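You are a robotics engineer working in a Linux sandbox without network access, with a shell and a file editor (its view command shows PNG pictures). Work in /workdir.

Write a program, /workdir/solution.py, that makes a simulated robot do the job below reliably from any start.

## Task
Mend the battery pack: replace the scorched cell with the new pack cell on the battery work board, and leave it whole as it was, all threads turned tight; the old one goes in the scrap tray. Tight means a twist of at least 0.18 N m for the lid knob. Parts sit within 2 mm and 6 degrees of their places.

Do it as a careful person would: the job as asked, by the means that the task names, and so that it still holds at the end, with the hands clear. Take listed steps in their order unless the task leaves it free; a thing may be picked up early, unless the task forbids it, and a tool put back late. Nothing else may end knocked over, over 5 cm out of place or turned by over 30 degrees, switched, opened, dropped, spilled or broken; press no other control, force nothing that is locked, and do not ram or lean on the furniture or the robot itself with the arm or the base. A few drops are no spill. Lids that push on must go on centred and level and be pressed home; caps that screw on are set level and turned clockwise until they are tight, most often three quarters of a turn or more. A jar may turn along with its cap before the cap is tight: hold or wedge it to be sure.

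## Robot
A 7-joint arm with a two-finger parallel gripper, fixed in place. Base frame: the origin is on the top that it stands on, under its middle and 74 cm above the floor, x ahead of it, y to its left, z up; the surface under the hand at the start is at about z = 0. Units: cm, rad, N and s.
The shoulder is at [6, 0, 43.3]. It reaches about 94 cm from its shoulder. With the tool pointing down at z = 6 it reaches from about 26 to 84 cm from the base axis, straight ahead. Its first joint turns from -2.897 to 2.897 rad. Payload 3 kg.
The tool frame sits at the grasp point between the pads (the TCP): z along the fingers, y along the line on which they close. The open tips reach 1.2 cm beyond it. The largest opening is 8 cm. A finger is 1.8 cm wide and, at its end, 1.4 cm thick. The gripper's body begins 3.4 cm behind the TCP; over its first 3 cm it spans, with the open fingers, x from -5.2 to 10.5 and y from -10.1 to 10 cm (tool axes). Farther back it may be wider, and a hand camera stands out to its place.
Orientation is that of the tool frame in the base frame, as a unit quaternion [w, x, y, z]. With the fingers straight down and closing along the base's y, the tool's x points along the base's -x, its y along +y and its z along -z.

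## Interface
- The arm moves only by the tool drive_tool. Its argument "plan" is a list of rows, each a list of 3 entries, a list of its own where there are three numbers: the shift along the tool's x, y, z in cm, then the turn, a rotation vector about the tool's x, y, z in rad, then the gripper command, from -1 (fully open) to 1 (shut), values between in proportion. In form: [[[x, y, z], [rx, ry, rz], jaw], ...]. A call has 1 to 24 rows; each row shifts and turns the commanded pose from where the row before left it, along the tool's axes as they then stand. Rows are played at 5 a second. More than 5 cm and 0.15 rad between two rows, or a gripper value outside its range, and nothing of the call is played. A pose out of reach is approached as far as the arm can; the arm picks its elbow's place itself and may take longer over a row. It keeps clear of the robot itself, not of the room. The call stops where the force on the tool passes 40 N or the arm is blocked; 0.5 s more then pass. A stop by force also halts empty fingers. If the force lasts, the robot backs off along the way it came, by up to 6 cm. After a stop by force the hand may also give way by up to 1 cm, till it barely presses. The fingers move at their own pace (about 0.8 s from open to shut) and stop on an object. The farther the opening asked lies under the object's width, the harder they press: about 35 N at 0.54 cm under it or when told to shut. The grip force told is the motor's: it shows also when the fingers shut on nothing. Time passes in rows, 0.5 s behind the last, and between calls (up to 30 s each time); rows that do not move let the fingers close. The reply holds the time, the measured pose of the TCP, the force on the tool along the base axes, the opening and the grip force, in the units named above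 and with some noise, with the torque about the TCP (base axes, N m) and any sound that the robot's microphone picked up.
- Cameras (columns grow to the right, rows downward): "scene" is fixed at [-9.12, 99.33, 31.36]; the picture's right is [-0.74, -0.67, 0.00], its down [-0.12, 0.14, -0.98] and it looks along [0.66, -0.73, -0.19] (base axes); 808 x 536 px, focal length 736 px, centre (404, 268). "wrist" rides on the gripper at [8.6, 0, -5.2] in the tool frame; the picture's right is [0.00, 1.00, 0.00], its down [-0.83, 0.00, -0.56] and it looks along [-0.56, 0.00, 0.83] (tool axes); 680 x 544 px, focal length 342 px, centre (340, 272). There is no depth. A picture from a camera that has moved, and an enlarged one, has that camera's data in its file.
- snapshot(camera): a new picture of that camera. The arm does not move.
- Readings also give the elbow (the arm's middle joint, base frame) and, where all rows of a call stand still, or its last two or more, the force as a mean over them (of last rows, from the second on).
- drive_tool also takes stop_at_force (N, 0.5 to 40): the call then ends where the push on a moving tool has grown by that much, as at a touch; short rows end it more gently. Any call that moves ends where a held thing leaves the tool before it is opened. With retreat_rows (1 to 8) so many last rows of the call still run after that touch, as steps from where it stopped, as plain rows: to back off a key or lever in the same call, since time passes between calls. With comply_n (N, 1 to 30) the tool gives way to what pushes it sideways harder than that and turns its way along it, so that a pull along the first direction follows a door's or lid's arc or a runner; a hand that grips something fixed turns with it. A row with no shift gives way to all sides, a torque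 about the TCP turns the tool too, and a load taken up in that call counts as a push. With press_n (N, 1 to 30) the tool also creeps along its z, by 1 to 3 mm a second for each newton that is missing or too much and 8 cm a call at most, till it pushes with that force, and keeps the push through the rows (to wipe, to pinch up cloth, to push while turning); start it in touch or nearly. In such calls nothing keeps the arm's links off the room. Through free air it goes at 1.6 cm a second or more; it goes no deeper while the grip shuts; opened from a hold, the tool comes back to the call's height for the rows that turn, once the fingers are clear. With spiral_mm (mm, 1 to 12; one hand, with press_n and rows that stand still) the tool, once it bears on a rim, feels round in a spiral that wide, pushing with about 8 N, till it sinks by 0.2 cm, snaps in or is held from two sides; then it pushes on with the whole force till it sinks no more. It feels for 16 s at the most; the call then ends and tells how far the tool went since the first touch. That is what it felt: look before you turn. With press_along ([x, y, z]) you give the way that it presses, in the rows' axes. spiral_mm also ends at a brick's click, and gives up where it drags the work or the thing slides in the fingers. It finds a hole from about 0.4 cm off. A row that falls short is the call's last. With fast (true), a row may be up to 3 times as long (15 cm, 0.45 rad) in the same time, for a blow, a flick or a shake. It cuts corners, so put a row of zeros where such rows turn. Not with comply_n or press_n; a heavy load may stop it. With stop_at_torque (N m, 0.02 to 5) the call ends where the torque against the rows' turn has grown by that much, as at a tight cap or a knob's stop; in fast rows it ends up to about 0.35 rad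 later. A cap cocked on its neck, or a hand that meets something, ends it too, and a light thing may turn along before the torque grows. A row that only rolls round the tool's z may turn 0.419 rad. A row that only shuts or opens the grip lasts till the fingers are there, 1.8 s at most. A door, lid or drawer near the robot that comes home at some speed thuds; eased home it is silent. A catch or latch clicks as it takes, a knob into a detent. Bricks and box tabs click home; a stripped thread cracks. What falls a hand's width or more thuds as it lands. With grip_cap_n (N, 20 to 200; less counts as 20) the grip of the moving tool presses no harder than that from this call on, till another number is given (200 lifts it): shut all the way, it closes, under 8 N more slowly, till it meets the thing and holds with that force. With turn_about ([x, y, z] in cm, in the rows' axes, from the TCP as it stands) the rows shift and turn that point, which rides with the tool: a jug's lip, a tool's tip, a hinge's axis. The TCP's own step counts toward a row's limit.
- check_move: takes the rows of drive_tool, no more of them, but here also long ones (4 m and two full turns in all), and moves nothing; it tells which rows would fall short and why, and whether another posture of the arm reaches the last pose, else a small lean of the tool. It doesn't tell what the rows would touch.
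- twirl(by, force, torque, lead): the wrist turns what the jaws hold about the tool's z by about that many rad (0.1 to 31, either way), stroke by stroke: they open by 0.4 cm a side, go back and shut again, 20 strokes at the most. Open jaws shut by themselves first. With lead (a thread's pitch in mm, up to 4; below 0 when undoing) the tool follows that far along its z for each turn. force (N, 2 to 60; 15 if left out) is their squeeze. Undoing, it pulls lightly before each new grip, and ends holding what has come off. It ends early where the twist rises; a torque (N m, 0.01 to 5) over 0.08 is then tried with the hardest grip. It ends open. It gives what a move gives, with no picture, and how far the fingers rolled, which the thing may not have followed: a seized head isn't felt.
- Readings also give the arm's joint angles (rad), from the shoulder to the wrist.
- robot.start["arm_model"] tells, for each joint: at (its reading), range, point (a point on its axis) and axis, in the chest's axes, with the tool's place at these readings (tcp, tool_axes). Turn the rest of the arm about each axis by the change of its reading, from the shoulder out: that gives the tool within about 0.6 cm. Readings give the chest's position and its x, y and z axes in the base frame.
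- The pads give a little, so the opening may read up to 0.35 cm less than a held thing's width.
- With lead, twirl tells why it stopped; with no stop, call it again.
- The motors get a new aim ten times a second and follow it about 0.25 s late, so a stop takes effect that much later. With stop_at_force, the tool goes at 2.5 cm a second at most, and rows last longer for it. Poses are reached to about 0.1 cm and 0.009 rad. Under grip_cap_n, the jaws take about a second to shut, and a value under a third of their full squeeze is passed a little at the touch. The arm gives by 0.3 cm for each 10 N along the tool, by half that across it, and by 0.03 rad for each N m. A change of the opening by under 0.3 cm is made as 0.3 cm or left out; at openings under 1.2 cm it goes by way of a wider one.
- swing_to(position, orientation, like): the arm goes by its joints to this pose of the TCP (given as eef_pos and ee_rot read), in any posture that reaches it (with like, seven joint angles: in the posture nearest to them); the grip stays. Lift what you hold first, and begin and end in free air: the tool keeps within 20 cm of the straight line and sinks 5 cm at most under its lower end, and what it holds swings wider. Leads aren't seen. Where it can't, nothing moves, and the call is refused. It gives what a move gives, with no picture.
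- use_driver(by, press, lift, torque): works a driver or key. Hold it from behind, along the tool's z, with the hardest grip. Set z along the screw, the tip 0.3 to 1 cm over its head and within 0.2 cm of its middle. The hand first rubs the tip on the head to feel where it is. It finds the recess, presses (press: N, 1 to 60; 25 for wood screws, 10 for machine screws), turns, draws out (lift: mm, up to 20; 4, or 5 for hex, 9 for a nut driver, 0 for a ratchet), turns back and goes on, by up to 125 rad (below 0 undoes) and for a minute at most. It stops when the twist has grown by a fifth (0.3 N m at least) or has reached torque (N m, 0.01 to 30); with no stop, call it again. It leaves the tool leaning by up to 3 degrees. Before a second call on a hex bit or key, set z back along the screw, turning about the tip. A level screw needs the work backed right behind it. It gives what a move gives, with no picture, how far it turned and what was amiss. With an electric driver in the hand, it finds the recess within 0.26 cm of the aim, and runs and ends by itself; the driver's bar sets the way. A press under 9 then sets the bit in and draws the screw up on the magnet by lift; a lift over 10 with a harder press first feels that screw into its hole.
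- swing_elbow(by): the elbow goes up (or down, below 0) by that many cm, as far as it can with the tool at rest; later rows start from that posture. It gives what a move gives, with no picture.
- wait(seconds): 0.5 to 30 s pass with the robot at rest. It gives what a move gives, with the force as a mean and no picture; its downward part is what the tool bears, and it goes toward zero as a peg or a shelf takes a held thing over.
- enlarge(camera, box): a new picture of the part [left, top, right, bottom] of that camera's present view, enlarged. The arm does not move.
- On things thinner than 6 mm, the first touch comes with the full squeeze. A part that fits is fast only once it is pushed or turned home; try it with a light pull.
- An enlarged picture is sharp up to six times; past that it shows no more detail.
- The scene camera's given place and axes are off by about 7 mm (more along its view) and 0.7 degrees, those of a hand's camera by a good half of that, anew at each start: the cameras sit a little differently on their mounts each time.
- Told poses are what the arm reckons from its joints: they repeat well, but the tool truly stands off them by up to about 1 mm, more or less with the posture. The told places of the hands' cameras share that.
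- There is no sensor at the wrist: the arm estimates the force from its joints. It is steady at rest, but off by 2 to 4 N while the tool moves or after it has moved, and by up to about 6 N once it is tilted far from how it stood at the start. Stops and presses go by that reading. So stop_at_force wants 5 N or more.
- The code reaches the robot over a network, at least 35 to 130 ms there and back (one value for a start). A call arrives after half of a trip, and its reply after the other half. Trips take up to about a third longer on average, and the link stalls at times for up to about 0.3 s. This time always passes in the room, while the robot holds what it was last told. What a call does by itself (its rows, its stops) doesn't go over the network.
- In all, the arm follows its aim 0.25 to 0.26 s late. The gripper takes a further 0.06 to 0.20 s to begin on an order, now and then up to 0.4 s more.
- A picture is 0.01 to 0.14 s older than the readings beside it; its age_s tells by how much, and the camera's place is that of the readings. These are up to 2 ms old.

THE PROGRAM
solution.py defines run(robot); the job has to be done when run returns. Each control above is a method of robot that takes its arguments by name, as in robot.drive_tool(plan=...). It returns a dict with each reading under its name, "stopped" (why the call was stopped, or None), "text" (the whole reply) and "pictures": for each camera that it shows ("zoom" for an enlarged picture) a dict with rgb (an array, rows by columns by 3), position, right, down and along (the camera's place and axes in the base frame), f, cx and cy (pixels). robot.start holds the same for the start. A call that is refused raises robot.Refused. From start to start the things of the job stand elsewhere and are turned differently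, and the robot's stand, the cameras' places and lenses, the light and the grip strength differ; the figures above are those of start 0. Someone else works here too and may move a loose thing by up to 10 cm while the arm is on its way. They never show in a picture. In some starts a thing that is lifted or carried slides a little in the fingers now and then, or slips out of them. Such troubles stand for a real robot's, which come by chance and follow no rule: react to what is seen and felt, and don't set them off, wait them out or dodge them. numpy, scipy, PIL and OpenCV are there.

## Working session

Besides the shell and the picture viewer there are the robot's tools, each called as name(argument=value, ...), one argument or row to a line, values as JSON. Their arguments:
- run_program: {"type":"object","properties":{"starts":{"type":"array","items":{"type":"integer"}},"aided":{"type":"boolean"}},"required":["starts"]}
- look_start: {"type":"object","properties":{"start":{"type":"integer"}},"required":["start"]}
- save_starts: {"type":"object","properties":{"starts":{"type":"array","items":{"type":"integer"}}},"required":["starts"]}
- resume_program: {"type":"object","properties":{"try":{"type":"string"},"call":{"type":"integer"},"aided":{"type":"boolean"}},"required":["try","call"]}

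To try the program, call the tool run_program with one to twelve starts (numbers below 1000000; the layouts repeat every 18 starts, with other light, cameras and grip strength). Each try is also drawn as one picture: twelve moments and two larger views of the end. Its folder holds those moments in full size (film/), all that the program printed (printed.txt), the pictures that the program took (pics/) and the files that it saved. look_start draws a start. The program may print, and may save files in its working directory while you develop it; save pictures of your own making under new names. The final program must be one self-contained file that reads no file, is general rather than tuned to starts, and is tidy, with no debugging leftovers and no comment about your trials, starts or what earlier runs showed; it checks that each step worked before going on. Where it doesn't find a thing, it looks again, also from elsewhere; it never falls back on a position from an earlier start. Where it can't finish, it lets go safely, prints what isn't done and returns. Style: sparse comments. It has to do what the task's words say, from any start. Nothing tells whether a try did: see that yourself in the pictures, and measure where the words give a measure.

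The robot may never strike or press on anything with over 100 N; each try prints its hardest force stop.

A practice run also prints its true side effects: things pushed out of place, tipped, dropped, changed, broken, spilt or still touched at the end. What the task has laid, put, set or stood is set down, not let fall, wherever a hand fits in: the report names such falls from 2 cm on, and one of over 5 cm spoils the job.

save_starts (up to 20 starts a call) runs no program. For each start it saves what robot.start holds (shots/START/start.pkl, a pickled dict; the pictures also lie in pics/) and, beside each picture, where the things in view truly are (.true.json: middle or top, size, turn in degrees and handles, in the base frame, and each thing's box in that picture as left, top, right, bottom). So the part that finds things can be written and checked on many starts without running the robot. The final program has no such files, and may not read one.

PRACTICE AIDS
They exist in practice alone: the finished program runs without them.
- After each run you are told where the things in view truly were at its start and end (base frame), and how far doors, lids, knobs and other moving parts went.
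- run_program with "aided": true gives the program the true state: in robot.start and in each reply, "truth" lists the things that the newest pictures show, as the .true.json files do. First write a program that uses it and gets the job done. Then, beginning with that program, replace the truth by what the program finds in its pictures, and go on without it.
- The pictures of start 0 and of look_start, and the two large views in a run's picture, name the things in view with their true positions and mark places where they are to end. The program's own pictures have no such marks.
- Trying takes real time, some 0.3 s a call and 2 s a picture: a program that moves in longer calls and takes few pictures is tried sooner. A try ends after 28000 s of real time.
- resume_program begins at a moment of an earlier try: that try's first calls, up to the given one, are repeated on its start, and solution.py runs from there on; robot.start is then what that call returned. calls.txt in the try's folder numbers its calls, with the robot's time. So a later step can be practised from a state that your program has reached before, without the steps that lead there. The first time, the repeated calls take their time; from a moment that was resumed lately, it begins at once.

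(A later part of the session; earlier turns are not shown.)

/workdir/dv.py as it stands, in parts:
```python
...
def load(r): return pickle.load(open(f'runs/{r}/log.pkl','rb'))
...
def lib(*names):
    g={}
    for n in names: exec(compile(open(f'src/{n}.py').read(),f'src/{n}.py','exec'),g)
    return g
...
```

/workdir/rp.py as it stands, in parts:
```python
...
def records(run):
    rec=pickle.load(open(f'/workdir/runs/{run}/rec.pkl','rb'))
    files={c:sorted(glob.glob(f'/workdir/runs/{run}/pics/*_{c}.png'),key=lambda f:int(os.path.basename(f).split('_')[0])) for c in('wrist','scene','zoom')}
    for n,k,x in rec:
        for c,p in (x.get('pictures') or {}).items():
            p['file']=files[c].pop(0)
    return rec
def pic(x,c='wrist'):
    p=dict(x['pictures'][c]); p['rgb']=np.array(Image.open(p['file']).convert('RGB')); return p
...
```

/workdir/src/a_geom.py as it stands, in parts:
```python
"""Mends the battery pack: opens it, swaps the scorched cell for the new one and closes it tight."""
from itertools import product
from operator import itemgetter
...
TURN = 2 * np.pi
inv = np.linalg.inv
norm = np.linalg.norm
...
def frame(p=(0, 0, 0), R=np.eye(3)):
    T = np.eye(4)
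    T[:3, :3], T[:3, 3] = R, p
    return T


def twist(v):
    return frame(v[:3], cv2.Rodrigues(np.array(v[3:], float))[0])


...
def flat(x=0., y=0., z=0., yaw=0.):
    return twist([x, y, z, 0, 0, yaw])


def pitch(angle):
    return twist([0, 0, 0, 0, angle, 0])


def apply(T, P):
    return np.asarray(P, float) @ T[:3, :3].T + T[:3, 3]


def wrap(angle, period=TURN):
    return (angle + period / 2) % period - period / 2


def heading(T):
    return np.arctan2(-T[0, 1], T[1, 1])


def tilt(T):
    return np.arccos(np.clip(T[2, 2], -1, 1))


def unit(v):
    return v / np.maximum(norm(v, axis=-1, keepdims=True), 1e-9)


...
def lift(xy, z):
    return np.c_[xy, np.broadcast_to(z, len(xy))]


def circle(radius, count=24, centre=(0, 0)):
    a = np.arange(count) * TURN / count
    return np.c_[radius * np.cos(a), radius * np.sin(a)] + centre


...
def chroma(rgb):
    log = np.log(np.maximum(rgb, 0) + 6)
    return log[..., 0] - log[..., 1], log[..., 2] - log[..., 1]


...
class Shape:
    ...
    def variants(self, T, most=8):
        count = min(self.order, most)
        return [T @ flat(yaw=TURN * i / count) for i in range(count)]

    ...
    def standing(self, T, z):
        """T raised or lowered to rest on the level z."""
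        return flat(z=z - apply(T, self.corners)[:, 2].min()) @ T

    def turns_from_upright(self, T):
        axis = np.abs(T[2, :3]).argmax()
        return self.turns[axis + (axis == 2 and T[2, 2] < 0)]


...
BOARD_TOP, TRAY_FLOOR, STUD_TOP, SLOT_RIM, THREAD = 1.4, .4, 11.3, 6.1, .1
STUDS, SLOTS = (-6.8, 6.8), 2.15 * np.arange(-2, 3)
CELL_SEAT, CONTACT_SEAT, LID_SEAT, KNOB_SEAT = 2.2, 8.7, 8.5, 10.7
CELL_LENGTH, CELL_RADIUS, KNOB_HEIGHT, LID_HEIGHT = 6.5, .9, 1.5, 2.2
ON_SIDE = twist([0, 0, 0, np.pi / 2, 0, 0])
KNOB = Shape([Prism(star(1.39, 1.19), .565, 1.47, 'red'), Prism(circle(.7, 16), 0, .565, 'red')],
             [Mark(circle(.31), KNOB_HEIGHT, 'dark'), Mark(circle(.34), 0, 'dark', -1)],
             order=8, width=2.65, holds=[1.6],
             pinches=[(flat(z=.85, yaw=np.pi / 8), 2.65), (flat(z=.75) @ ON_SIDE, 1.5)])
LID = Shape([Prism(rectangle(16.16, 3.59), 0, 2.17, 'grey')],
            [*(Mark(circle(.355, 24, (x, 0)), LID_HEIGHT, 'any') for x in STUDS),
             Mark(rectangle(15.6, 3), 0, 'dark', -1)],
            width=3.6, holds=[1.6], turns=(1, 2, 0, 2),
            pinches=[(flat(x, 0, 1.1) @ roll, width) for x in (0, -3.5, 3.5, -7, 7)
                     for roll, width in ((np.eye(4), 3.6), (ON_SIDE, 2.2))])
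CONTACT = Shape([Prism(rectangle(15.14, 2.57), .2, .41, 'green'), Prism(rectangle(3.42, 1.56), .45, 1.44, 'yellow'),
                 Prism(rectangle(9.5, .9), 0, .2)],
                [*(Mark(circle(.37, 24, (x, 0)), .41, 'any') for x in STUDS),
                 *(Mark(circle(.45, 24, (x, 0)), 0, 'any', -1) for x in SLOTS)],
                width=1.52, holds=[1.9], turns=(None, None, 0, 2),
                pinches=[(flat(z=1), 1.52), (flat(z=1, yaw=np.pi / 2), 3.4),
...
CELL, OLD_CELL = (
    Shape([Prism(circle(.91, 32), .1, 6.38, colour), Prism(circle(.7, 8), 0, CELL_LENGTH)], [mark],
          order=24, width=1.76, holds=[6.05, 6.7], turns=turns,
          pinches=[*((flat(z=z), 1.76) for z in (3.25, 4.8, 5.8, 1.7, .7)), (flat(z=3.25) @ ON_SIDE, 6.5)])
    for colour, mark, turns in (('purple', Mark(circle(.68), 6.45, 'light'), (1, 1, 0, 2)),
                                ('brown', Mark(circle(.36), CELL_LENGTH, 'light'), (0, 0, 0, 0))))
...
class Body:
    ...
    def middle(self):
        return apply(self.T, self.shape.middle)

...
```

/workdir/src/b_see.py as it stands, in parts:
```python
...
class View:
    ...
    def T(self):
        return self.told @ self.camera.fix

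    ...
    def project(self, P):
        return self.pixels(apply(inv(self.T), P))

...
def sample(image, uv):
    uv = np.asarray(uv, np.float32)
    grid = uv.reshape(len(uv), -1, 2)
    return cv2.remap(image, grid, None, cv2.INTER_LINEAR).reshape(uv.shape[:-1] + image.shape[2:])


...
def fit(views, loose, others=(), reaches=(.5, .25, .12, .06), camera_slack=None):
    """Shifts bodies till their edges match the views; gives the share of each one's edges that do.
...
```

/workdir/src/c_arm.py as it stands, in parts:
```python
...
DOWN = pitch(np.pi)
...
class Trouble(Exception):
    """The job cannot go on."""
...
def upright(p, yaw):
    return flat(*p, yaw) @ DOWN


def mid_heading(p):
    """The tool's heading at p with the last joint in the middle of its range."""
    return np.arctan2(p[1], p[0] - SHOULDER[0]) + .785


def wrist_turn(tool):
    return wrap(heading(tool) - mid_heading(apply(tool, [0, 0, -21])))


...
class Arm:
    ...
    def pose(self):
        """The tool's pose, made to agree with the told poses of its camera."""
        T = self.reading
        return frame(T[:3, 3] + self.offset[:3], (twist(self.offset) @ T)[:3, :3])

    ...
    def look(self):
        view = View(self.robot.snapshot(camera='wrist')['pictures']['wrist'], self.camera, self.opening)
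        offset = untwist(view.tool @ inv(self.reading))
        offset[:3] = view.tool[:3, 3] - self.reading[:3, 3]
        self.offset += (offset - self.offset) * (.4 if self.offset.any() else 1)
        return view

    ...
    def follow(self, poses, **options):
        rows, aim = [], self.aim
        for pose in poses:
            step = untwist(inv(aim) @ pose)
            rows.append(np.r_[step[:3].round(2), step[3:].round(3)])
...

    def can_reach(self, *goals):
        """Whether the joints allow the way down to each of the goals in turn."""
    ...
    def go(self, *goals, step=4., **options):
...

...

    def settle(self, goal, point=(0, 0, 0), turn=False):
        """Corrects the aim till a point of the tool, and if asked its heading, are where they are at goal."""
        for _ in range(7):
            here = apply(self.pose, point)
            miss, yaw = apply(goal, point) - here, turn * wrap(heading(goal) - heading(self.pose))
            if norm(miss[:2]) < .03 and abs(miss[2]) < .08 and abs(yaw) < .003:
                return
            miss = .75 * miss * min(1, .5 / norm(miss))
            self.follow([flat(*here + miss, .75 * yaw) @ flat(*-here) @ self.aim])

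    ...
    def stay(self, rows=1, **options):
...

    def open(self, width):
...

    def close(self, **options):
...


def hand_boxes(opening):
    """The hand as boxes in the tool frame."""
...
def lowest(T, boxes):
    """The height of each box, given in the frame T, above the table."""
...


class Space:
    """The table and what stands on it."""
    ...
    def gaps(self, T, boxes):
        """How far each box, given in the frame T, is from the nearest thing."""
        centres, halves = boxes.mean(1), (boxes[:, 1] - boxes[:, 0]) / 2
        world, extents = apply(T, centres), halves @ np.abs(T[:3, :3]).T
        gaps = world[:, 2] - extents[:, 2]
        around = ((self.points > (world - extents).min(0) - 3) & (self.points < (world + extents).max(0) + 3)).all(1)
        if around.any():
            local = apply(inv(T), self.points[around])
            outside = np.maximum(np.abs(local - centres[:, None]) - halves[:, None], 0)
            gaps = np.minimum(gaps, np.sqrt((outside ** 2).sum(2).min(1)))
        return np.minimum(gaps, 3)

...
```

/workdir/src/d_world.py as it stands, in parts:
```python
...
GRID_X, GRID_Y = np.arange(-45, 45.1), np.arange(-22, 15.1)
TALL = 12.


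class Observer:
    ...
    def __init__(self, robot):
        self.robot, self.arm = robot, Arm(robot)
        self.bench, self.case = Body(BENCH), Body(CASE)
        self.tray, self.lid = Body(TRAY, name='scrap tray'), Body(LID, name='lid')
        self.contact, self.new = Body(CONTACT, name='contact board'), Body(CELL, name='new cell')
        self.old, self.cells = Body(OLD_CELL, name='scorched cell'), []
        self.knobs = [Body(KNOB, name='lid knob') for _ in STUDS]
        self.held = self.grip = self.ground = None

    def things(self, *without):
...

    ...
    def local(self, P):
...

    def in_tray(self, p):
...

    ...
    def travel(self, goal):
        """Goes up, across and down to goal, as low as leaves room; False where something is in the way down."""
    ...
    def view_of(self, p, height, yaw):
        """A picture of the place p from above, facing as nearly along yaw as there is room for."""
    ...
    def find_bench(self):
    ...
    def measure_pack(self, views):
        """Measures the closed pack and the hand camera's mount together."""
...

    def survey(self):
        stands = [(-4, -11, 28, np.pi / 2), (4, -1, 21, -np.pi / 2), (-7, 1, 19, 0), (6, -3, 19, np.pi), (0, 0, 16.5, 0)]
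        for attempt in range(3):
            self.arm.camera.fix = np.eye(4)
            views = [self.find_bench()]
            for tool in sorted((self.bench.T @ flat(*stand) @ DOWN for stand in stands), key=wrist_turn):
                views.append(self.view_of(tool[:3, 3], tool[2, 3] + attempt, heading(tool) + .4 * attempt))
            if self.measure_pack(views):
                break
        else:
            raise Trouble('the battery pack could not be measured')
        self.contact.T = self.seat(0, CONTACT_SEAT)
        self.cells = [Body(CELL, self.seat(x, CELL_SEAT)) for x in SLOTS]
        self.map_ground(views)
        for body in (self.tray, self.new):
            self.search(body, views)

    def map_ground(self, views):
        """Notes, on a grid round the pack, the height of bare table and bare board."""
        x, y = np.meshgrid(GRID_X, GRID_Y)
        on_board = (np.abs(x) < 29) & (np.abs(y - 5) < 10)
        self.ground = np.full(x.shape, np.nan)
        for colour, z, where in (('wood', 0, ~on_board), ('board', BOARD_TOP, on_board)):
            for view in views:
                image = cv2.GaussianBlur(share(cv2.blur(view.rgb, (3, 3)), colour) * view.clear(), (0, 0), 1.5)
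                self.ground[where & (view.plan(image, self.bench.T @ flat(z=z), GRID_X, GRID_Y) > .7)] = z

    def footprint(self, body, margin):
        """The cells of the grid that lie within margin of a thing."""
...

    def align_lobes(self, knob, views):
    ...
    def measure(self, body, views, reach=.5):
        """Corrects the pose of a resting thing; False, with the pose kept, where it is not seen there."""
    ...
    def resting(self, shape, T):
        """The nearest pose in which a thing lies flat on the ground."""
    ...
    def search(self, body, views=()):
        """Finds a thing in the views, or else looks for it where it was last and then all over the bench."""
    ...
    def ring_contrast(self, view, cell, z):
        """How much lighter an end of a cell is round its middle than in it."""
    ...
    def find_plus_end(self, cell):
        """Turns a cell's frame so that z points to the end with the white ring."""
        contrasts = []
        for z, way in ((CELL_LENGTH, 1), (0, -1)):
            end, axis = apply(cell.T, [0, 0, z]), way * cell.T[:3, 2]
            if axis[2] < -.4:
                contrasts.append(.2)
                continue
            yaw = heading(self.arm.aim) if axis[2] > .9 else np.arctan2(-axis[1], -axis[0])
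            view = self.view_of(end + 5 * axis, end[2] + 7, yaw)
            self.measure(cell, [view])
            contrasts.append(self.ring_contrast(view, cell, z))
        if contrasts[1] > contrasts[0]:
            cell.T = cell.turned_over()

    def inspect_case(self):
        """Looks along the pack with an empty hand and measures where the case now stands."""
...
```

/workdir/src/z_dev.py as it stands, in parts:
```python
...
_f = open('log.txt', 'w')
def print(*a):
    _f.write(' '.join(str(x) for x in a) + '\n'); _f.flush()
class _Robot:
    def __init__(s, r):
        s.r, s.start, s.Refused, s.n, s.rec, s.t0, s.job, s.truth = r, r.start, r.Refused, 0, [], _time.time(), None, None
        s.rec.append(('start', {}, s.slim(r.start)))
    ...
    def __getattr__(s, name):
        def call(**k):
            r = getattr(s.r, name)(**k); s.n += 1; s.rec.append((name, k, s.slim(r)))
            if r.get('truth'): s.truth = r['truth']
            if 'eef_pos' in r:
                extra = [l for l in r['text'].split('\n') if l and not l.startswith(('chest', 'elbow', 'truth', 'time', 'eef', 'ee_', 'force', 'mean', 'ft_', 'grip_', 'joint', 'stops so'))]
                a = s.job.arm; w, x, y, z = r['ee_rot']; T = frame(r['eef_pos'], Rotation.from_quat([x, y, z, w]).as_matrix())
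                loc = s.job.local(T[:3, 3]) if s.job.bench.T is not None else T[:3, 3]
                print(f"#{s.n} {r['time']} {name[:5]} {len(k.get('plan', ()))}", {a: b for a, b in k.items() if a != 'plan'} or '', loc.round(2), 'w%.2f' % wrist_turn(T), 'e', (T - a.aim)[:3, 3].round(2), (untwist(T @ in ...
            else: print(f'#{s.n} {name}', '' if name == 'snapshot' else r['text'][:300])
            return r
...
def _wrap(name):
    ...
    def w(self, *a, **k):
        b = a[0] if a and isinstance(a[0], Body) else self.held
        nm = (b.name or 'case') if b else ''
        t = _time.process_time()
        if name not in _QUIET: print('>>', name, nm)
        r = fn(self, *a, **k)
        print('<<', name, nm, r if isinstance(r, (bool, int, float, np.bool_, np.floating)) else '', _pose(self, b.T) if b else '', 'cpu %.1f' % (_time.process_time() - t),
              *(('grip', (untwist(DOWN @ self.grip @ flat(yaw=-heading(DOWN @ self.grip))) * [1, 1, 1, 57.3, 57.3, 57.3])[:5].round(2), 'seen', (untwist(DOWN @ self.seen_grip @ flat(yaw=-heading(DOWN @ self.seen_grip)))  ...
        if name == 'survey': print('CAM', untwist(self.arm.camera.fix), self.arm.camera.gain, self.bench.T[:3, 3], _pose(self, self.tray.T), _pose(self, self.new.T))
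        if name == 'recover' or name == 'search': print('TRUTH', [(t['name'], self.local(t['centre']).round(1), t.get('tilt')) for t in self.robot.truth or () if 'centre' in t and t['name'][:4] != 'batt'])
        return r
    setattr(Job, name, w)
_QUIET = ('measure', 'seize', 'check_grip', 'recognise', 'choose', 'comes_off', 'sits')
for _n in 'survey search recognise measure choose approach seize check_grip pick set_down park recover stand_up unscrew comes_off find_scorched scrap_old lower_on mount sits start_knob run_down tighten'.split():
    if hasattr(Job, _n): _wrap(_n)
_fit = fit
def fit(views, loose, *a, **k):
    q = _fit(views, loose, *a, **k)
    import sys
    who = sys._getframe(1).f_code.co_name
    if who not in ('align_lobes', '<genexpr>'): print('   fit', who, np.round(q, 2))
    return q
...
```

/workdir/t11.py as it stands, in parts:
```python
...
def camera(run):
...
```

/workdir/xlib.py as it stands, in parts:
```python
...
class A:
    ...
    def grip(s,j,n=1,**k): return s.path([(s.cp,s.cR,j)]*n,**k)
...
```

View /workdir/v/a.png

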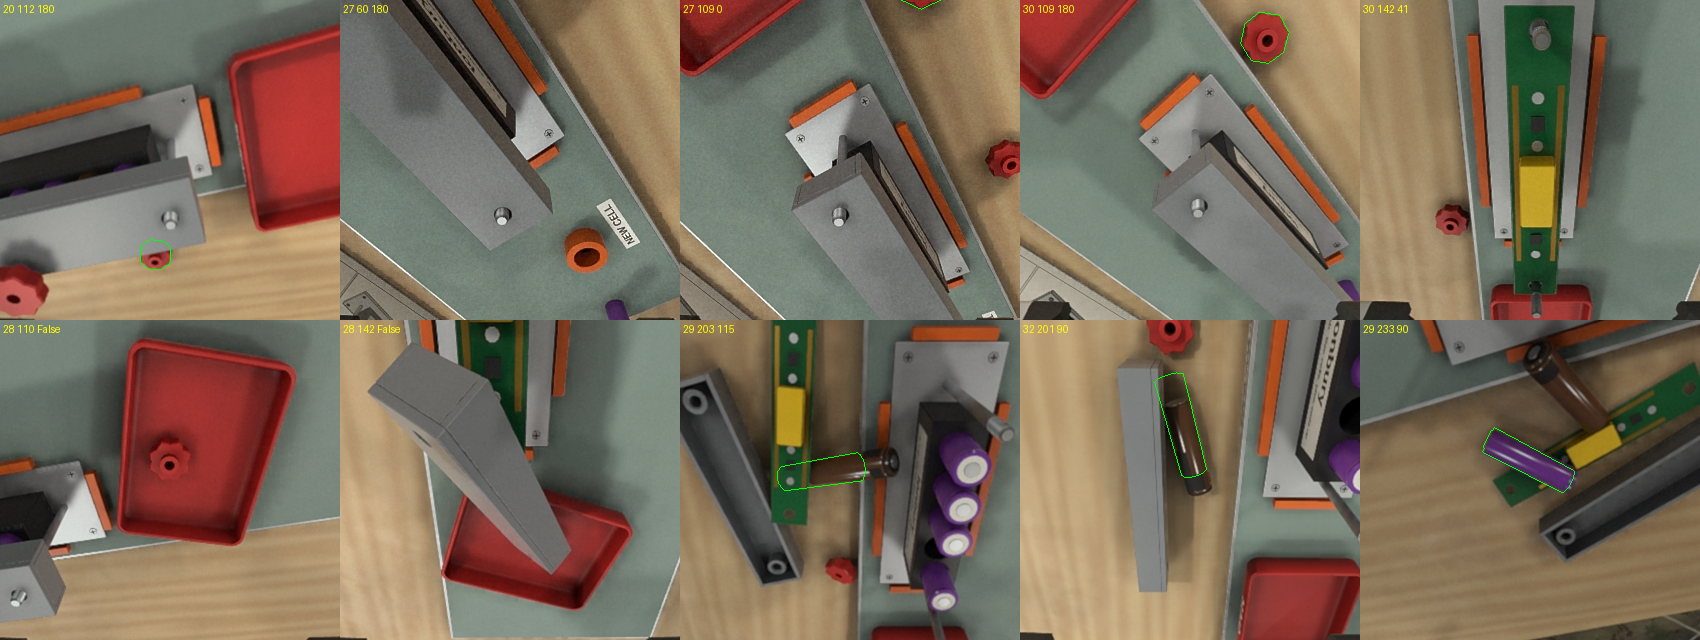

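```bash
cd /workdir && cat > t14.py <<'E'
from t11 import *
for s,i in ((29,203),(32,201),(27,202)):
    run=f'010_start{s}'; rec=records(run); cam=camera(run); T,idx=pickle.load(open(f'v/r_{s}_{i}.pkl','rb'))
    for k in idx[:2]:
        v=View(pic(rec[k][2]),cam,8.); t=[t for t in rec[k][2]['truth'] if t['name']=='scorched cell'][0]
        c=np.array(t['centre']); ax=T[:3,2]
        rgb=cv2.blur(v.rgb,(3,3))
        P=np.array([c+a*ax+[0,0,.3] for a in np.arange(-4.5,4.6,1)]); x=sample(rgb,v.project(P)); u,w=chroma(x)
        print(s,k,' '.join(f'{a:.2f},{b:.2f},{l:.0f}' for a,b,l in zip(u,w,x.mean(1))))
E
python3 t14.py
```

```text
29 205 0.03,-0.07,72 0.02,-0.02,60 0.22,-0.14,34 0.27,-0.22,40 0.21,-0.15,69 0.32,-0.29,55 0.36,-0.32,50 0.34,-0.33,49 -0.26,-0.47,44 -0.91,-0.55,49
29 207 0.05,-0.08,95 0.00,-0.00,30 0.08,-0.08,36 0.38,-0.37,50 0.39,-0.41,50 0.37,-0.39,50 0.34,-0.31,56 0.16,-0.12,86 0.19,-0.76,109 -0.88,-0.52,52
32 203 0.21,-0.31,40 0.18,-0.29,44 0.36,-0.38,49 0.35,-0.35,53 0.31,-0.29,61 0.17,-0.15,91 0.08,-0.08,129 0.03,-0.06,43 0.17,-0.28,114 0.15,-0.29,126
32 205 0.05,-0.08,115 0.18,-0.25,52 0.36,-0.37,30 0.37,-0.39,47 0.37,-0.38,50 0.26,-0.25,48 0.08,-0.07,44 0.04,-0.06,44 0.17,-0.28,86 0.14,-0.29,134
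27 204 -0.07,-0.08,70 0.27,-0.30,34 0.30,-0.26,65 0.42,-0.39,51 0.39,-0.46,51 0.41,-0.46,49 0.37,-0.41,52 0.33,-0.43,54 0.19,-0.31,57 0.19,-0.35,84
27 207 0.11,-0.15,67 0.13,-0.14,24 0.36,-0.42,58 0.32,-0.32,66 0.26,-0.23,76 0.25,-0.24,79 0.35,-0.35,59 0.41,-0.45,53 0.19,-0.27,74 0.19,-0.33,94
```

```bash
cd /workdir && git mv 2>/dev/null; mv src/d_job.py old/d_job_009.py && cat > src/e_hand.py <<'E'


# Taking things and setting them down

SPARE = 1.4


def usual_grasps(shape):
    """Ways to hold an upright part: a cost and the tool's pose in the part's frame."""
    turns = [np.pi / 8] if shape is KNOB else [0] if shape.order > 1 else [0, np.pi]
    leans = (0, .2, -.2, .35, .5) if shape is OLD_CELL else (0,)
    return [(rank + 3 * abs(lean), flat(z=z, yaw=turn) @ pitch(lean) @ DOWN)
            for (rank, z), turn, lean in product(enumerate(shape.holds), turns, leans)]


def ways_to_right(shape, T):
    """Ways to take a part however it lies and to set it down turned about the line on which the fingers close.

    Each gives a cost, the quarter turns then left to do, the grasp, its width and the pose in which to let go.
    """
    T = shape.standing(T, 0)
    own, ways = Space(apply(T, shape.skin)), {}
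    falls = shape.order < 9
    for number, (spin, (pinch, width)) in enumerate(product(shape.variants(np.eye(4)), shape.pinches)):
        pinch, boxes = spin @ pinch, hand_boxes(width + .5)
        line, point = (T @ pinch)[:3, 1], (T @ pinch)[:3, 3]
        if abs(line[2]) > (.72 if shape.order == 1 else .4):
            continue
        rests = [pitch(quarter * np.pi / 2) @ inv(pinch) for quarter in range(4)]
        releases = [(shape.turns_from_upright(rest), abs(short), shape.standing(pitch(short) @ rest, 0))
                    for rest in rests if shape.turns_from_upright(rest) is not None
                    for short in ((0, .26, -.26) if falls else (0,))]
        down = unit(line * line[2] - [0, 0, 1])
        for side, lean, (up, back) in product((1, -1) if shape.order == 1 else (1,), (0, .26, -.26, .52, -.52, .79, -.79, -1.05),
                                              ((0, 0), (0, .4), (0, .7), (.45, .5))):
            tool = frame(point + [0, 0, up], np.c_[np.cross(side * line, down), side * line, down]) @ pitch(lean) @ flat(z=-back)
            if own.gaps(tool, boxes).min() < .19:
                continue
            grasp = inv(T) @ tool
            cost = up + back + abs(lean) + 4 * abs(line[2]) + .1 * norm(pinch[:3, 3] - shape.middle)
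            for turns, short, release in releases:
                hover = max(.25 - lowest(release @ grasp, boxes).min(), 0)
                if hover <= .75 * falls and (release @ grasp)[2, 2] < -.45:
                    total = cost + 8 * turns + 3 * hover + 4 * short + np.arccos(-(release @ grasp)[2, 2].clip(-1, 1)) ** 2
                    way, key = (total, turns, grasp, width, flat(z=hover) @ release), (number, side, lean, turns)
                    ways[key] = min(ways.get(key, way), way, key=first)
    return sorted(ways.values(), key=first)


class Handler(Observer):
    """Takes things, watches them in the fingers and sets them down."""

    def __init__(self, robot):
        super().__init__(robot)
        self.seen_grip = self.grip_quality = None

    def free_places(self, body, release=np.eye(4)):
        """Poses, each with a cost, at which a part can be let go in that attitude: in the tray or on bare ground."""
        shape, yaws = body.shape, np.arange(8) * TURN / 8
        release = flat(*-apply(release, shape.middle)[:2]) @ release
        if body is self.old:
            room = [4.9, 3.4] - np.abs(apply(release, shape.corners)[:, :2]).max()
            return [(.3 * np.hypot(x, y), self.tray.T @ flat(*room * [x, y], TRAY_FLOOR, yaw) @ release)
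                    for x, y, yaw in product(np.linspace(-1, 1, 5), (-1, 0, 1), yaws)]
        taken = np.any([self.footprint(other, 6 if other in (self.new, self.tray) else 3)
                        for other in self.things(body, self.bench)], 0)
        spots = []
        for yaw, z in product(yaws, (0, BOARD_TOP)):
            outline = self.footprint(Body(shape, self.bench.T @ flat(yaw=yaw) @ release), 1)
            bare = cv2.erode(np.uint8((self.ground == z) & ~taken), np.uint8(outline), borderValue=0,
                             anchor=(-int(GRID_X[0]), -int(GRID_Y[0])))
            spots += [(GRID_X[j], GRID_Y[i], z, yaw) for i, j in np.argwhere(bare)]
        spots = np.reshape(spots, (-1, 4))
        costs = .05 * norm(spots[:, :2] - self.local(body.middle)[:2], axis=1) + .15 * np.maximum(spots[:, 1] - 4, 0)
        thinned = np.unique((np.linspace(0, 1, min(len(spots), 400), endpoint=False) ** 3 * len(spots)).astype(int))
        return [(costs[i], self.bench.T @ flat(*spots[i]) @ release) for i in np.argsort(costs, kind='stable')[thinned]]

    def ranked(self, space, poses, grasps, width):
        """Poses of a part with their costs, best first, where the hand has room for each of the grasps."""
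        now = wrist_turn(self.arm.aim)
        options = [(cost + sum(space.cost(T @ grasp, width + SPARE) for grasp in grasps)
                    + .1 * abs(wrist_turn(T @ grasps[0]) - now), T) for cost, T in poses]
        return sorted((option for option in options if np.isfinite(option[0])), key=first)

    def pick(self, body, goals=None):
        """Tries to take a part upright, so that it can be put at one of the goals; gives that goal, or None."""
        shape, space, options = body.shape, self.space(body), []
        for cost, grasp in usual_grasps(shape) if tilt(body.T) < .35 else ():
            starts = self.ranked(space, [(cost, T) for T in shape.variants(body.T, 24)], [grasp], shape.width)
            ends = self.ranked(space, goals, [grasp], shape.width) if starts and goals else starts
            if ends:
                options.append((starts[0][0] + ends[0][0], starts[0][1], grasp, ends[0][1]))
        if options:
            _, body.T, grasp, goal = min(options, key=first)
            return goal if self.take(body, grasp, shape.width) else None
        if not self.rearrange(body):
            self.search(body)
        return None

    def rearrange(self, body):
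        """Sets down a part that lies badly nearer to upright, or else where that can be done; False if there is no way."""
        ways, refused = ways_to_right(body.shape, body.T), []
        space, rest = self.space(), self.space(body)
        options = [(cost + space.cost(body.T @ grasp, width + SPARE), turns, grasp, width, release)
                   for cost, turns, grasp, width, release in ways]
        for cost, turns, grasp, width, release in sorted(options, key=first):
            tool = body.T @ grasp
            if not np.isfinite(cost) or len(refused) > 15:
                break
            if any(np.allclose(tool[:3, :3], R, atol=.1) for R in refused):
                continue
            grasps = [grasp, ways[0][2]] if turns > ways[0][1] else [grasp]
            goals = self.ranked(rest, self.free_places(body, release), grasps, width) if self.arm.can_reach(tool) else []
            for _, goal in goals[:40:5]:
                if self.arm.can_reach(tool, *(goal @ grasp for grasp in grasps)):
                    if self.take(body, grasp, width) and not self.set_down(goal):
                        self.park(release)
                    return True
            refused.append(tool[:3, :3])
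        return False

    def take(self, body, grasp, width):
        """Goes to a part, grips it and draws it up clear of what is round it."""
        arm, planned = self.arm, body.T
        arm.open(width + SPARE)
        if not (self.travel(planned @ grasp @ flat(z=-5)) and self.measure(body, [arm.look()])):
            self.search(body)
            return False
        tool = body.T @ grasp
        if norm(body.T[:3, 3] - planned[:3, 3]) > .6 or self.space(body).gaps(tool, hand_boxes(width + SPARE)).min() < .08:
            return False
        if arm.go(tool @ flat(z=-2.5), tool, step=.6, stop_at_force=10):
            arm.settle(tool, turn=body.shape.order == 1, within=.03 if body.middle[2] > 5 else .08)
            if self.seize(body, width):
                self.draw_out()
                return True
        self.let_go(width)
        self.search(body)
        return False

    def seize(self, body, width):
        """Shuts the fingers on a resting part and notes how it sits in them."""
        arm = self.arm
        if abs(arm.close() - width) > .3:
            return False
        view = arm.look()
        line = view.tool[:3, 1]
        body.T = rough = flat(*line * (line @ (view.tool[:3, 3] - body.middle))) @ body.T
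        if body.shape is KNOB and tilt(body.T) < .3:
            self.align_lobes(body, [view])
        roll = .015 * (body.shape.order > 8 and tilt(body.T) < .3)
        slack = [.2, .1, 0, roll, roll, 0 if roll else .05]
        quality = fit([view], [(body, slack, flat(*view.tool[:3, 3], heading(view.tool)))], self.things(body), (.3, .15, .06))[0]
        if quality < .3 or norm(body.T[:3, 3] - rough[:3, 3]) > .5:
            body.T = rough
        self.held, self.grip, arm.holding = body, inv(view.tool) @ body.T, arm.opening
        self.grip_quality, self.seen_grip = self.fit_grip(view, self.grip)
        return True

    def draw_out(self):
        space, body = self.space(), self.held
        clear = (z for z in np.arange(1, 11, .5) if space.gaps(flat(z=z) @ body.T, body.shape.boxes).min() > .7)
        self.arm.rise(next(clear, 11), step=.6)

    def fit_grip(self, view, grip, freedom=1.):
        trial = Body(self.held.shape, view.tool @ grip)
        slack = freedom * np.array([.5, .05, .5, .02 if trial.shape.order > 8 else .002, .1, .02])
        quality = fit([view], [(trial, slack, view.tool)], (), (.5, .25, .12, .06))[0]
        return quality, inv(view.tool) @ trial.T

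    def check_grip(self):
        """Looks whether the held part has slid in the fingers, and notes how it sits then."""
        view = self.arm.look()
        unmoved = max(self.fit_grip(view, grip, 1e-5)[0] for grip in (self.grip, self.seen_grip))
        quality, seen = self.fit_grip(view, self.seen_grip)
        if quality < .7 * self.grip_quality:
            slides = [twist([x, 0, z, 0, angle, 0]) for x, z, angle in product((-.6, 0, .6), (-.2, .4, 1), (-.2, 0, .2))]
            quality, seen = max([(quality, seen), *(self.fit_grip(view, slide @ self.seen_grip) for slide in slides)], key=first)
        if .85 * quality > unmoved and quality > .5 * self.grip_quality:
            self.grip = self.seen_grip = seen
        self.held.T = view.tool @ self.grip
        return view

    def let_go(self, width=None):
        arm = self.arm
        if self.held:
            self.held.T = arm.pose @ self.grip
        self.held = None
        arm.open((width or arm.opening) + SPARE)
        arm.go(arm.aim @ flat(z=-4.5), step=1.2)

    def set_down(self, goal):
        """Lets the held part down at goal and sees that it stays there; False, still holding it, where that is not free."""
        arm, body, tray = self.arm, self.held, self.tray.T
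        arrived = self.travel(flat(z=2.2) @ goal @ inv(self.grip))
        view = self.check_grip()
        if body is self.old:
            if not self.measure(self.tray, [view]):
                self.search(self.tray)
            if not np.allclose(self.tray.T[:2], tray[:2], atol=.3):
                return False
        tool = goal @ inv(self.grip)
        if arrived and arm.go(flat(z=.8) @ tool, step=.6, stop_at_force=12):
            arm.go(flat(z=-.1) @ tool, step=.3, stop_at_force=8)
        if arm.pose[2, 3] > tool[2, 3] + .6:
            arm.rise(2)
            self.ground[self.footprint(Body(body.shape, goal), 2)] = np.nan
            return False
        self.let_go()
        body.T = self.resting(body.shape, body.T)
        if not self.measure(body, [arm.look()]):
            self.search(body)
        return True

    def park(self, release=np.eye(4)):
        body, arm = self.held, self.arm
        for _ in range(4):
            grasp = inv(self.grip)
            goals = (T for _, T in self.ranked(self.space(), self.free_places(body, release), [grasp], arm.opening)[:100:5])
            goal = next((T for T in goals if (T @ grasp)[2, 2] < -.99 or arm.can_reach(T @ grasp)), None)
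            if goal is not None and self.set_down(goal):
                return
        raise Trouble(f'there is no free place for the {body.name}')

    def persist(self, attempt, *args):
        """Repeats an attempt till it succeeds, finding the part again whenever it has slipped."""
        for _ in range(10):
            try:
                if attempt(*args):
                    return
            except Lost:
                body = self.held
                self.let_go(body.shape.width)
                self.search(body)
        raise Trouble('repeated attempts failed')
E
cat > src/f_job.py <<'E'


# The job

STROKE = 5.4
KNOB_LOOSE = KNOB_SEAT + 4 * THREAD


class Mender(Handler):
    def __init__(self, robot):
        super().__init__(robot)
        self.slot = None

    def in_pack(self, part):
        return (np.abs(apply(inv(self.case.T) @ part.T, part.shape.skin)[:, :2]) < [9.5, 3.7]).all(1).any()

    def on_stud(self, part):
        x, y, z = apply(inv(self.case.T), part.T[:3, 3])
        return part.shape is KNOB and np.hypot(abs(x) - STUDS[1], y) < .5 and z > LID_SEAT and tilt(part.T) < .35

    def fetch(self, part):
        """Tries to get a part into the hand, upright."""
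        if not self.on_stud(part):
            return self.pick(part) is not None
        if self.unscrew(part):
            self.draw_out()
        return self.held is part

    def remove(self, part):
        if self.in_pack(part) and self.fetch(part):
            self.park()
        return not self.in_pack(part)

    # Knobs

    def reach_knob(self, knob, turn):
        """Brings the open fingers round a knob on its stud, with the wrist turned so far from its middle."""
        arm = self.arm

        def tool():
            return upright(knob.T[:3, 3] + [0, 0, KNOB.holds[0]], mid_heading(knob.T[:3, 3]) + turn)

        arm.open(KNOB.width + SPARE)
        if self.travel(flat(z=3) @ tool()) and self.measure(knob, [arm.look()]):
            if arm.go(flat(z=1.5) @ tool(), tool(), step=.6, stop_at_force=10):
                arm.settle(tool())
                return True
            arm.rise(3)
        self.search(knob)
        return False

    def grip_knob(self, knob, **options):
        if abs(self.arm.close(**options) - KNOB.width) < .35:
            return True
        self.let_go(KNOB.width)
        self.search(knob)
        return False

    def turn_knob(self, knob, angle):
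        """Turns the gripped knob counter-clockwise, following its thread."""
        rise = min(THREAD * angle / TURN, KNOB_LOOSE + .03 - knob.T[2, 3])
        self.arm.roll(angle, rise)
        knob.T = flat(z=rise) @ knob.T

    def unscrew(self, knob):
        """Turns a knob off its stud and ends holding it."""
        arm = self.arm
        if not self.reach_knob(knob, -STROKE / 2):
            return False
        for _ in range(9):
            if not self.grip_knob(knob):
                return False
            self.turn_knob(knob, STROKE)
            if knob.T[2, 3] > KNOB_LOOSE and self.comes_off(knob):
                return True
            arm.open(KNOB.width + 1.2)
            arm.roll(-STROKE)
        raise Trouble('a lid knob does not come off')

    def comes_off(self, knob):
        """Lifts the gripped knob a little and sees whether the pack stays behind."""
        arm, stud = self.arm, knob.T[:3, 3]
        knob.T = flat(*arm.pose[:2, 3], arm.pose[2, 3] - KNOB.holds[0])
        if not self.seize(knob, KNOB.width):
            return False
        lid, others = Body(LID, self.lid.T), self.things(self.lid)
        fit([arm.look()], [(lid, [.1, .1, .05, 0, .005, .005])], [*others, knob], (.3, .12, .06))
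        before = lid.T
        arm.rise(.5, step=.25)
        view = arm.look()
        knob.T = view.tool @ self.grip
        fit([view], [(lid, [.02, .02, .3, .005, .03, .002])], [*others, knob], (.5, .25, .12, .06))
        if apply(lid.T @ inv(before), stud)[2] - stud[2] < .17:
            return True
        arm.rise(-.5, step=.25)
        knob.T, self.held = flat(*stud), None
        return False

    def screw_on(self, knob, x):
        """Fetches a knob, sets it on its stud and runs it most of the way down."""
        arm = self.arm
        self.inspect_case()
        if not self.fetch(knob):
            return False
        stud = self.seat(x, KNOB_LOOSE)[:3, 3]
        yaw = mid_heading(stud) + STROKE / 2 + wrap(heading(arm.pose @ self.grip) - heading(arm.pose))
        if not self.insert(flat(*stud, yaw), STUD_TOP):
            return False
        axis = flat(*(arm.aim @ self.grip)[:3, 3])
        start = inv(axis) @ arm.aim
        arm.follow([axis @ flat(z=-s * THREAD * STROKE / TURN, yaw=-s * STROKE) @ start for s in np.linspace(0, 1, 41)[1:]])
        self.let_go()
        knob.T = self.seat(x, KNOB_LOOSE - THREAD * STROKE / TURN)
        if not self.reach_knob(knob, STROKE / 2):
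            return False
        for stroke in range(3):
            if stroke:
                arm.roll(-.2)
                arm.roll(STROKE)
                arm.settle(knob.T @ flat(z=KNOB.holds[0]))
            if not self.grip_knob(knob):
                return False
            self.turn_knob(knob, .2 - STROKE)
            arm.open(KNOB.width + 1.2)
        self.let_go(KNOB.width)
        return True

    def tighten(self, knob):
        """Turns a knob till the fingers slide round it, which takes about twice the twist asked for."""
        arm = self.arm
        if not self.reach_knob(knob, STROKE / 2):
            return False
        for _ in range(10):
            if wrist_turn(arm.aim) < -1.5:
                arm.roll(STROKE / 2 - wrist_turn(arm.aim))
            arm.settle(knob.T @ flat(z=KNOB.holds[0]))
            if not self.grip_knob(knob, grip_cap_n=35):
                return False
            if arm.roll(-2 - wrist_turn(arm.aim), 0, .12, stop_at_torque=.3):
                arm.open(KNOB.width + 1.2)
                continue
            self.align_lobes(knob, [arm.look()])
            before = heading(knob.T)
            arm.roll(-.4, 0, .1)
            arm.stay(3)
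            arm.open(KNOB.width + 1.2)
            seen = self.align_lobes(knob, [arm.look()]) > .5
            if seen and -wrap(heading(knob.T) - before + .25, TURN / 8) + .25 < .2:
                self.let_go(KNOB.width)
                return True
        self.let_go(KNOB.width)
        return False

    def fasten(self, knob, x):
        if self.on_stud(knob) and self.tighten(knob) and self.sits(knob, x, KNOB_SEAT):
            return True
        self.persist(self.screw_on, knob, x)
        return False

    # Cells

    def find_scorched(self):
        """Notes the slot whose cell has no white ring."""
        view = self.inspect_case()
        rings = [apply(self.seat(x, CELL_SEAT), lift(circle(.53), 6.45)) for x in SLOTS]
        whiteness = [np.median(sample(view.rgb, view.project(ring)).min(1)) for ring in rings]
        darkest, second = np.argsort(whiteness)[:2]
        if whiteness[darkest] > .5 * whiteness[second]:
            self.view_of(self.case.T[:3, 3], 20, heading(self.arm.aim) + np.pi)
            return False
        self.slot = SLOTS[darkest]
        self.cells = [Body(CELL, self.seat(x, CELL_SEAT)) for x in SLOTS if x != self.slot]
        self.old.T = self.seat(self.slot, CELL_SEAT)
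        return True

    def scrap(self):
        if not self.measure(self.tray, [self.view_of(self.tray.middle, 20, heading(self.arm.aim))]):
            self.search(self.tray)
        if self.pick(self.old, self.free_places(self.old)) is not None:
            self.park()
        return self.in_tray(self.old.middle)

    def renew(self):
        return self.mount(self.new, self.slot, CELL_SEAT, SLOT_RIM)

    # Putting parts in

    def lower_on(self, seat, entry, feel):
        """Lowers the held part to its seat, which it first meets with its foot at the height entry."""
        arm, shape = self.arm, self.held.shape
        tool, depth = seat @ inv(self.grip), entry + .25 - seat[2, 3]
        if not arm.go(flat(z=depth + 1) @ tool, flat(z=depth) @ tool, step=.8, stop_at_force=10):
            return False
        arm.settle(flat(z=depth) @ tool, self.grip[:3, 3], turn=shape.order == 1)

        def left():
            return (arm.pose @ self.grip)[2, 3] - seat[2, 3]

        arm.rise(-left() - .1, step=.3, stop_at_force=9)
        if left() < (.12 if shape is KNOB else .4):
            return True
        if left() > depth - .7:
            if not feel:
                return False
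            arm.stay(10, press_n=8, spiral_mm=2)
        arm.rise(-left() - .1, step=.3, stop_at_force=9)
        return left() < (.3 if shape is KNOB else .4)

    def insert(self, seat, entry):
        """Brings the held part to its seat; where it does not go in, parks it."""
        arm, part = self.arm, self.held
        place, hover = inv(self.case.T) @ seat, max(entry, CONTACT_SEAT) + 1.2 - seat[2, 3]
        aside = flat(y=-2.3 * (part is self.new), z=hover)
        for attempt in range(4):
            if not self.travel(self.case.T @ aside @ place @ inv(self.grip)):
                break
            view = self.check_grip()
            if attempt:
                self.measure(self.case, [view], .3)
            seat = self.case.T @ place
            arm.go(flat(z=hover) @ seat @ inv(self.grip), step=1.5)
            if self.lower_on(seat, entry, attempt > 0):
                return True
            arm.rise(seat[2, 3] + hover - (arm.pose @ self.grip)[2, 3], step=.6)
        self.park()
        return False

    def mount(self, part, x, z, entry):
        self.inspect_case()
        seat = self.pick(part, [(0, T) for T in part.shape.variants(self.seat(x, z))])
        if seat is None or not self.insert(seat, entry):
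            return False
        self.let_go()
        return self.sits(part, x, z)

    def sits(self, part, x, z):
        """Looks along the pack and at its side to see whether a part is in its place, the right way up."""
        shape, views = part.shape, [self.inspect_case()]
        views.append(self.view_of(self.seat(x, 0) @ [0, -6, 0, 1], 16.5, heading(self.case.T) + np.pi / 2))
        part.T = seat = self.seat(x, z)
        if shape is KNOB:
            self.align_lobes(part, views)
        quality = fit(views, [(part, [.3, .3, .3, .03, .03, .03 * (shape.order < 9)])], self.things(part))[0]
        if quality < .55 or shape is CELL and self.ring_contrast(views[0], part, CELL_LENGTH) < PLUS_CONTRAST:
            self.search(part)
        raised = (apply(part.T, shape.corners) - apply(seat, shape.corners))[:, 2]
        return norm(part.T[:2, 3] - seat[:2, 3]) < .25 and np.abs(raised).max() < (.25 if shape is KNOB else .35)

    # The whole

    def steps(self):
        """What there is to do, in order: a description, an attempt and its arguments."""
        knobs = list(zip(self.knobs, STUDS))
        return [('find the pack, the new cell and the tray', self.survey),
                *((f'take off the {part.name}', self.remove, part) for part in (*self.knobs, self.lid, self.contact)),
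                ('tell which cell is scorched', self.find_scorched),
                ('put the scorched cell in the tray', self.scrap),
                ('put the new cell in', self.renew),
                ('put back the contact board', self.mount, self.contact, 0, CONTACT_SEAT, STUD_TOP - .2),
                ('put back the lid', self.mount, self.lid, 0, LID_SEAT, STUD_TOP),
                *((f'screw on the {knob.name}', self.screw_on, knob, x) for knob, x in knobs),
                *((f'tighten the {knob.name}', self.fasten, knob, x) for knob, x in (*knobs[::-1], knobs[1]))]

    def withdraw(self):
        """Sets down what is still held and takes the hand away."""
        arm = self.arm
        with suppress(Trouble, Lost, self.robot.Refused):
            if self.held:
                self.park()
        with suppress(Lost, self.robot.Refused):
            if arm.holding:
                arm.rise(-arm.aim[2, 3], step=.5, stop_at_force=8)
        with suppress(self.robot.Refused):
            if arm.jaw == 1:
                self.let_go()
            arm.rise(max(26 - arm.aim[2, 3], 0), step=2)


def run(robot):
    mender = Mender(robot)
    steps = mender.steps()
    try:
        while steps:
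            mender.persist(*steps[0][1:])
            steps.pop(0)
    except (Trouble, robot.Refused) as trouble:
        print(f'Stopped: {trouble}. Not done:', '; '.join(dict.fromkeys(step[0] for step in steps)))
    mender.withdraw()
E
python3 - <<'E'
def sub(f,a,b,n=1):
    s=open(f).read(); assert s.count(a)>=1,(f,a); open(f,'w').write(s.replace(a,b,n))
def between(f,a,b,new):
    s=open(f).read(); i=s.index(a); j=s.index(b,i); open(f,'w').write(s[:i]+new+s[j:])
sub('src/a_geom.py','from itertools import product','from contextlib import suppress\nfrom itertools import product')
C='src/c_arm.py'
sub(C,"def settle(self, goal, point=(0, 0, 0), turn=False):","def settle(self, goal, point=(0, 0, 0), turn=False, within=.03):")
sub(C,"if norm(miss[:2]) < .03 and abs(miss[2]) < .08 and abs(yaw) < .003:","if norm(miss[:2]) < within and abs(miss[2]) < .08 and abs(yaw) < within / 10:")
sub(C,"        gaps = world[:, 2] - extents[:, 2]\n","        gaps = lowest(T, boxes)\n")
W='src/d_world.py'
sub(W,"TALL = 12.\n","TALL, PLUS_CONTRAST = 12., .1\n")
sub(W,"contrasts.append(.2)","contrasts.append(PLUS_CONTRAST)")
sub(W,'''        self.knobs = [Body(KNOB, name='lid knob') for _ in STUDS]''','''        self.knobs = [Body(KNOB, name=f'{which} lid knob') for which in ('first', 'second')]''')
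between(W,'    def survey','    def map_ground','''    def survey(self):
        """Measures the pack from all round, maps the bench and finds the tray and the new cell."""
        self.arm.camera.fix = np.eye(4)
        views = [self.find_bench()]
        stands = [(-4, -11, 28, np.pi / 2), (4, -1, 21, -np.pi / 2), (-7, 1, 19, 0), (6, -3, 19, np.pi), (0, 0, 16.5, 0)]
        for tool in sorted((self.bench.T @ flat(*stand) @ DOWN for stand in stands), key=wrist_turn):
            views.append(self.view_of(tool[:3, 3], tool[2, 3], heading(tool)))
        if not self.measure_pack(views):
            return False
        self.contact.T = self.seat(0, CONTACT_SEAT)
        self.cells = [Body(CELL, self.seat(x, CELL_SEAT)) for x in SLOTS]
        self.map_ground(views)
        self.search(self.tray, views)
        self.search(self.new, views)
        return True

''')
Z='src/z_dev.py'
s=open(Z).read()
s=s.replace('Job','Mender')
i=s.index('_QUIET = '); j=s.index('_fit = fit')
s=s[:i]+'''_QUIET = ('measure', 'seize', 'check_grip', 'comes_off', 'sits', 'ring_contrast')
for _n in 'survey search find_plus_end ring_contrast measure take seize check_grip pick set_down park rearrange unscrew comes_off find_scorched scrap remove lower_on insert mount sits screw_on tighten withdraw'.split():
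    _wrap(_n)
'''+s[j:]
s=s.replace("if name == 'recover' or name == 'search'","if name in ('search', 'sits')")
s=s.replace("else: print(f'#{s.n} {name}', '' if name == 'snapshot' else r['text'][:300])","else: print(f'#{s.n} {name}', '' if name == 'snapshot' else r['text'][:120])")
s=s.replace("if who not in ('align_lobes', '<genexpr>')","if who not in ('align_lobes', '<genexpr>', 'refine')")
s=s.replace("    _f.write(' '.join(str(x) for x in a) + '\\n'); _f.flush()\n","    _f.write(' '.join(str(x) for x in a) + '\\n'); _f.flush()\n    if str(a[0]).startswith('Stopped'): _b.print(*a)\n")
open(Z,'w').write(s)
E
cat > build.sh <<'E'
#!/bin/bash
cd /workdir; cat src/a_geom.py src/b_see.py src/c_arm.py src/d_world.py src/e_hand.py src/f_job.py > solution.py
[ "$1" = final ] || cat src/z_dev.py $1 >> solution.py
python3 -m pyflakes solution.py 2>/dev/null; python3 -m py_compile solution.py; wc -l solution.py
E
./build.sh
cat > t15.py <<'E'
from dv import *
g=lib('a_geom','b_see','c_arm','d_world','e_hand'); globals().update({k:v for k,v in g.items() if not k.startswith('__')})
for name,sh,T in (('knob side',KNOB,pitch(np.pi/2)@flat(yaw=np.pi/8)),('knob inv',KNOB,pitch(np.pi)),('knob up',KNOB,np.eye(4)),('cell lie',CELL,pitch(np.pi/2)),('cell inv',CELL,pitch(np.pi)),('old lie',OLD_CELL,pitch(np.pi/2)),('lid side',LID,ON_SIDE),('lid inv',LID,pitch(np.pi)),('lid end',LID,pitch(np.pi/2)),('pcb inv',CONTACT,pitch(np.pi)),('pcb tilt',CONTACT,pitch(.5))):
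    t=time.time(); w=ways_to_right(sh,T); print(name,len(w),round(time.time()-t,1))
    for c,turns,grasp,width,rel in w[:2]:
        a=(sh.standing(T,0)@grasp); b=rel@grasp
        L=lambda a: round(np.degrees(np.arctan2(a[2,0],-a[2,2])))
        print('    ',round(c,1),turns,width,'pick lean',L(a),'z',a[2,3].round(2),'place lean',L(b),'z',b[2,3].round(2),'hover',apply(rel,sh.corners)[:,2].min().round(2),'tilt',round(np.degrees(tilt(rel))),grasp[:3,3].round(2))
E
python3 t15.py
```

```text
1672 solution.py
knob side 64 0.1
     3.2 0 2.65 pick lean 45 z 1.78 place lean -30 z 1.75 hover 0.14 tilt 15 [-0.46  0.19  1.35]
     3.7 0 2.65 pick lean -30 z 1.89 place lean 45 z 1.75 hover 0.25 tilt 15 [-0.56  0.23  1.2 ]
knob inv 8 0.1
     17.0 2 2.65 pick lean 0 z 1.57 place lean 0 z 1.57 hover 0.0 tilt 180 [-0.  -0.  -0.1]
     17.0 2 2.65 pick lean 0 z 1.57 place lean 0 z 1.57 hover 0.0 tilt 180 [-0.  -0.  -0.1]
knob up 48 0.1
     0.7 0 2.65 pick lean 0 z 1.55 place lean 0 z 1.55 hover 0.0 tilt 0 [0.   0.   1.55]
     0.7 0 2.65 pick lean 0 z 1.55 place lean 0 z 1.55 hover 0.0 tilt 0 [0.   0.   1.55]
cell lie 92 0.2
     2.5 0 1.76 pick lean 45 z 1.71 place lean -45 z 5.16 hover 0.0 tilt 0 [-0.8   0.    5.16]
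     2.6 0 1.76 pick lean -30 z 1.79 place lean 60 z 3.5 hover 0.0 tilt 0 [-0.88  0.    3.5 ]
cell inv 168 0.4
     16.2 2 1.76 pick lean 0 z 4.8 place lean 0 z 4.8 hover 0.0 tilt 180 [0.  0.  1.7]
     16.2 2 1.76 pick lean 0 z 4.8 place lean 0 z 4.8 hover 0.0 tilt 180 [0.  0.  1.7]
old lie 86 0.2
     0.7 0 1.76 pick lean 0 z 1.61 place lean 0 z 1.61 hover 0.0 tilt 90 [-0.7   0.    3.25]
     0.7 0 6.5 pick lean 0 z 1.61 place lean 0 z 1.61 hover 0.0 tilt 90 [-0.7   0.    3.25]
lid side 80 0.3
     10.0 1 2.2 pick lean -30 z 2.14 place lean 60 z 8.28 hover 0.0 tilt 90 [0.2  0.35 1.1 ]
     10.0 1 2.2 pick lean -30 z 2.14 place lean 60 z 8.28 hover 0.0 tilt 90 [-0.2   0.35  1.1 ]
lid inv 82 0.2
     10.6 1 3.6 pick lean 30 z 1.95 place lean -60 z 8.33 hover 0.0 tilt 90 [-0.25  0.    0.22]
     10.6 1 3.6 pick lean -30 z 1.95 place lean 60 z 8.33 hover 0.0 tilt 90 [0.25 0.   0.22]
lid end 80 0.4
     2.1 0 3.6 pick lean -60 z 8.43 place lean 30 z 1.75 hover 0.04 tilt 0 [-0.35  0.    1.71]
     2.5 0 3.6 pick lean -60 z 11.93 place lean 30 z 1.75 hover 0.04 tilt 0 [-3.85  0.    1.71]
pcb inv 50 0.3
     16.7 2 2.55 pick lean 0 z 1.69 place lean 0 z 1.69 hover 0.0 tilt 180 [-0.    0.   -0.25]
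     16.7 2 2.55 pick lean 0 z 1.69 place lean 0 z 1.69 hover 0.0 tilt 180 [-0.    0.   -0.25]
pcb tilt 49 0.3
     1.1 0 2.55 pick lean 0 z 3.85 place lean -14 z 2.19 hover 0.0 tilt 15 [0.   0.   0.45]
     1.1 0 2.55 pick lean 0 z 3.85 place lean 14 z 2.19 hover 0.0 tilt 15 [0.   0.   0.45]
```

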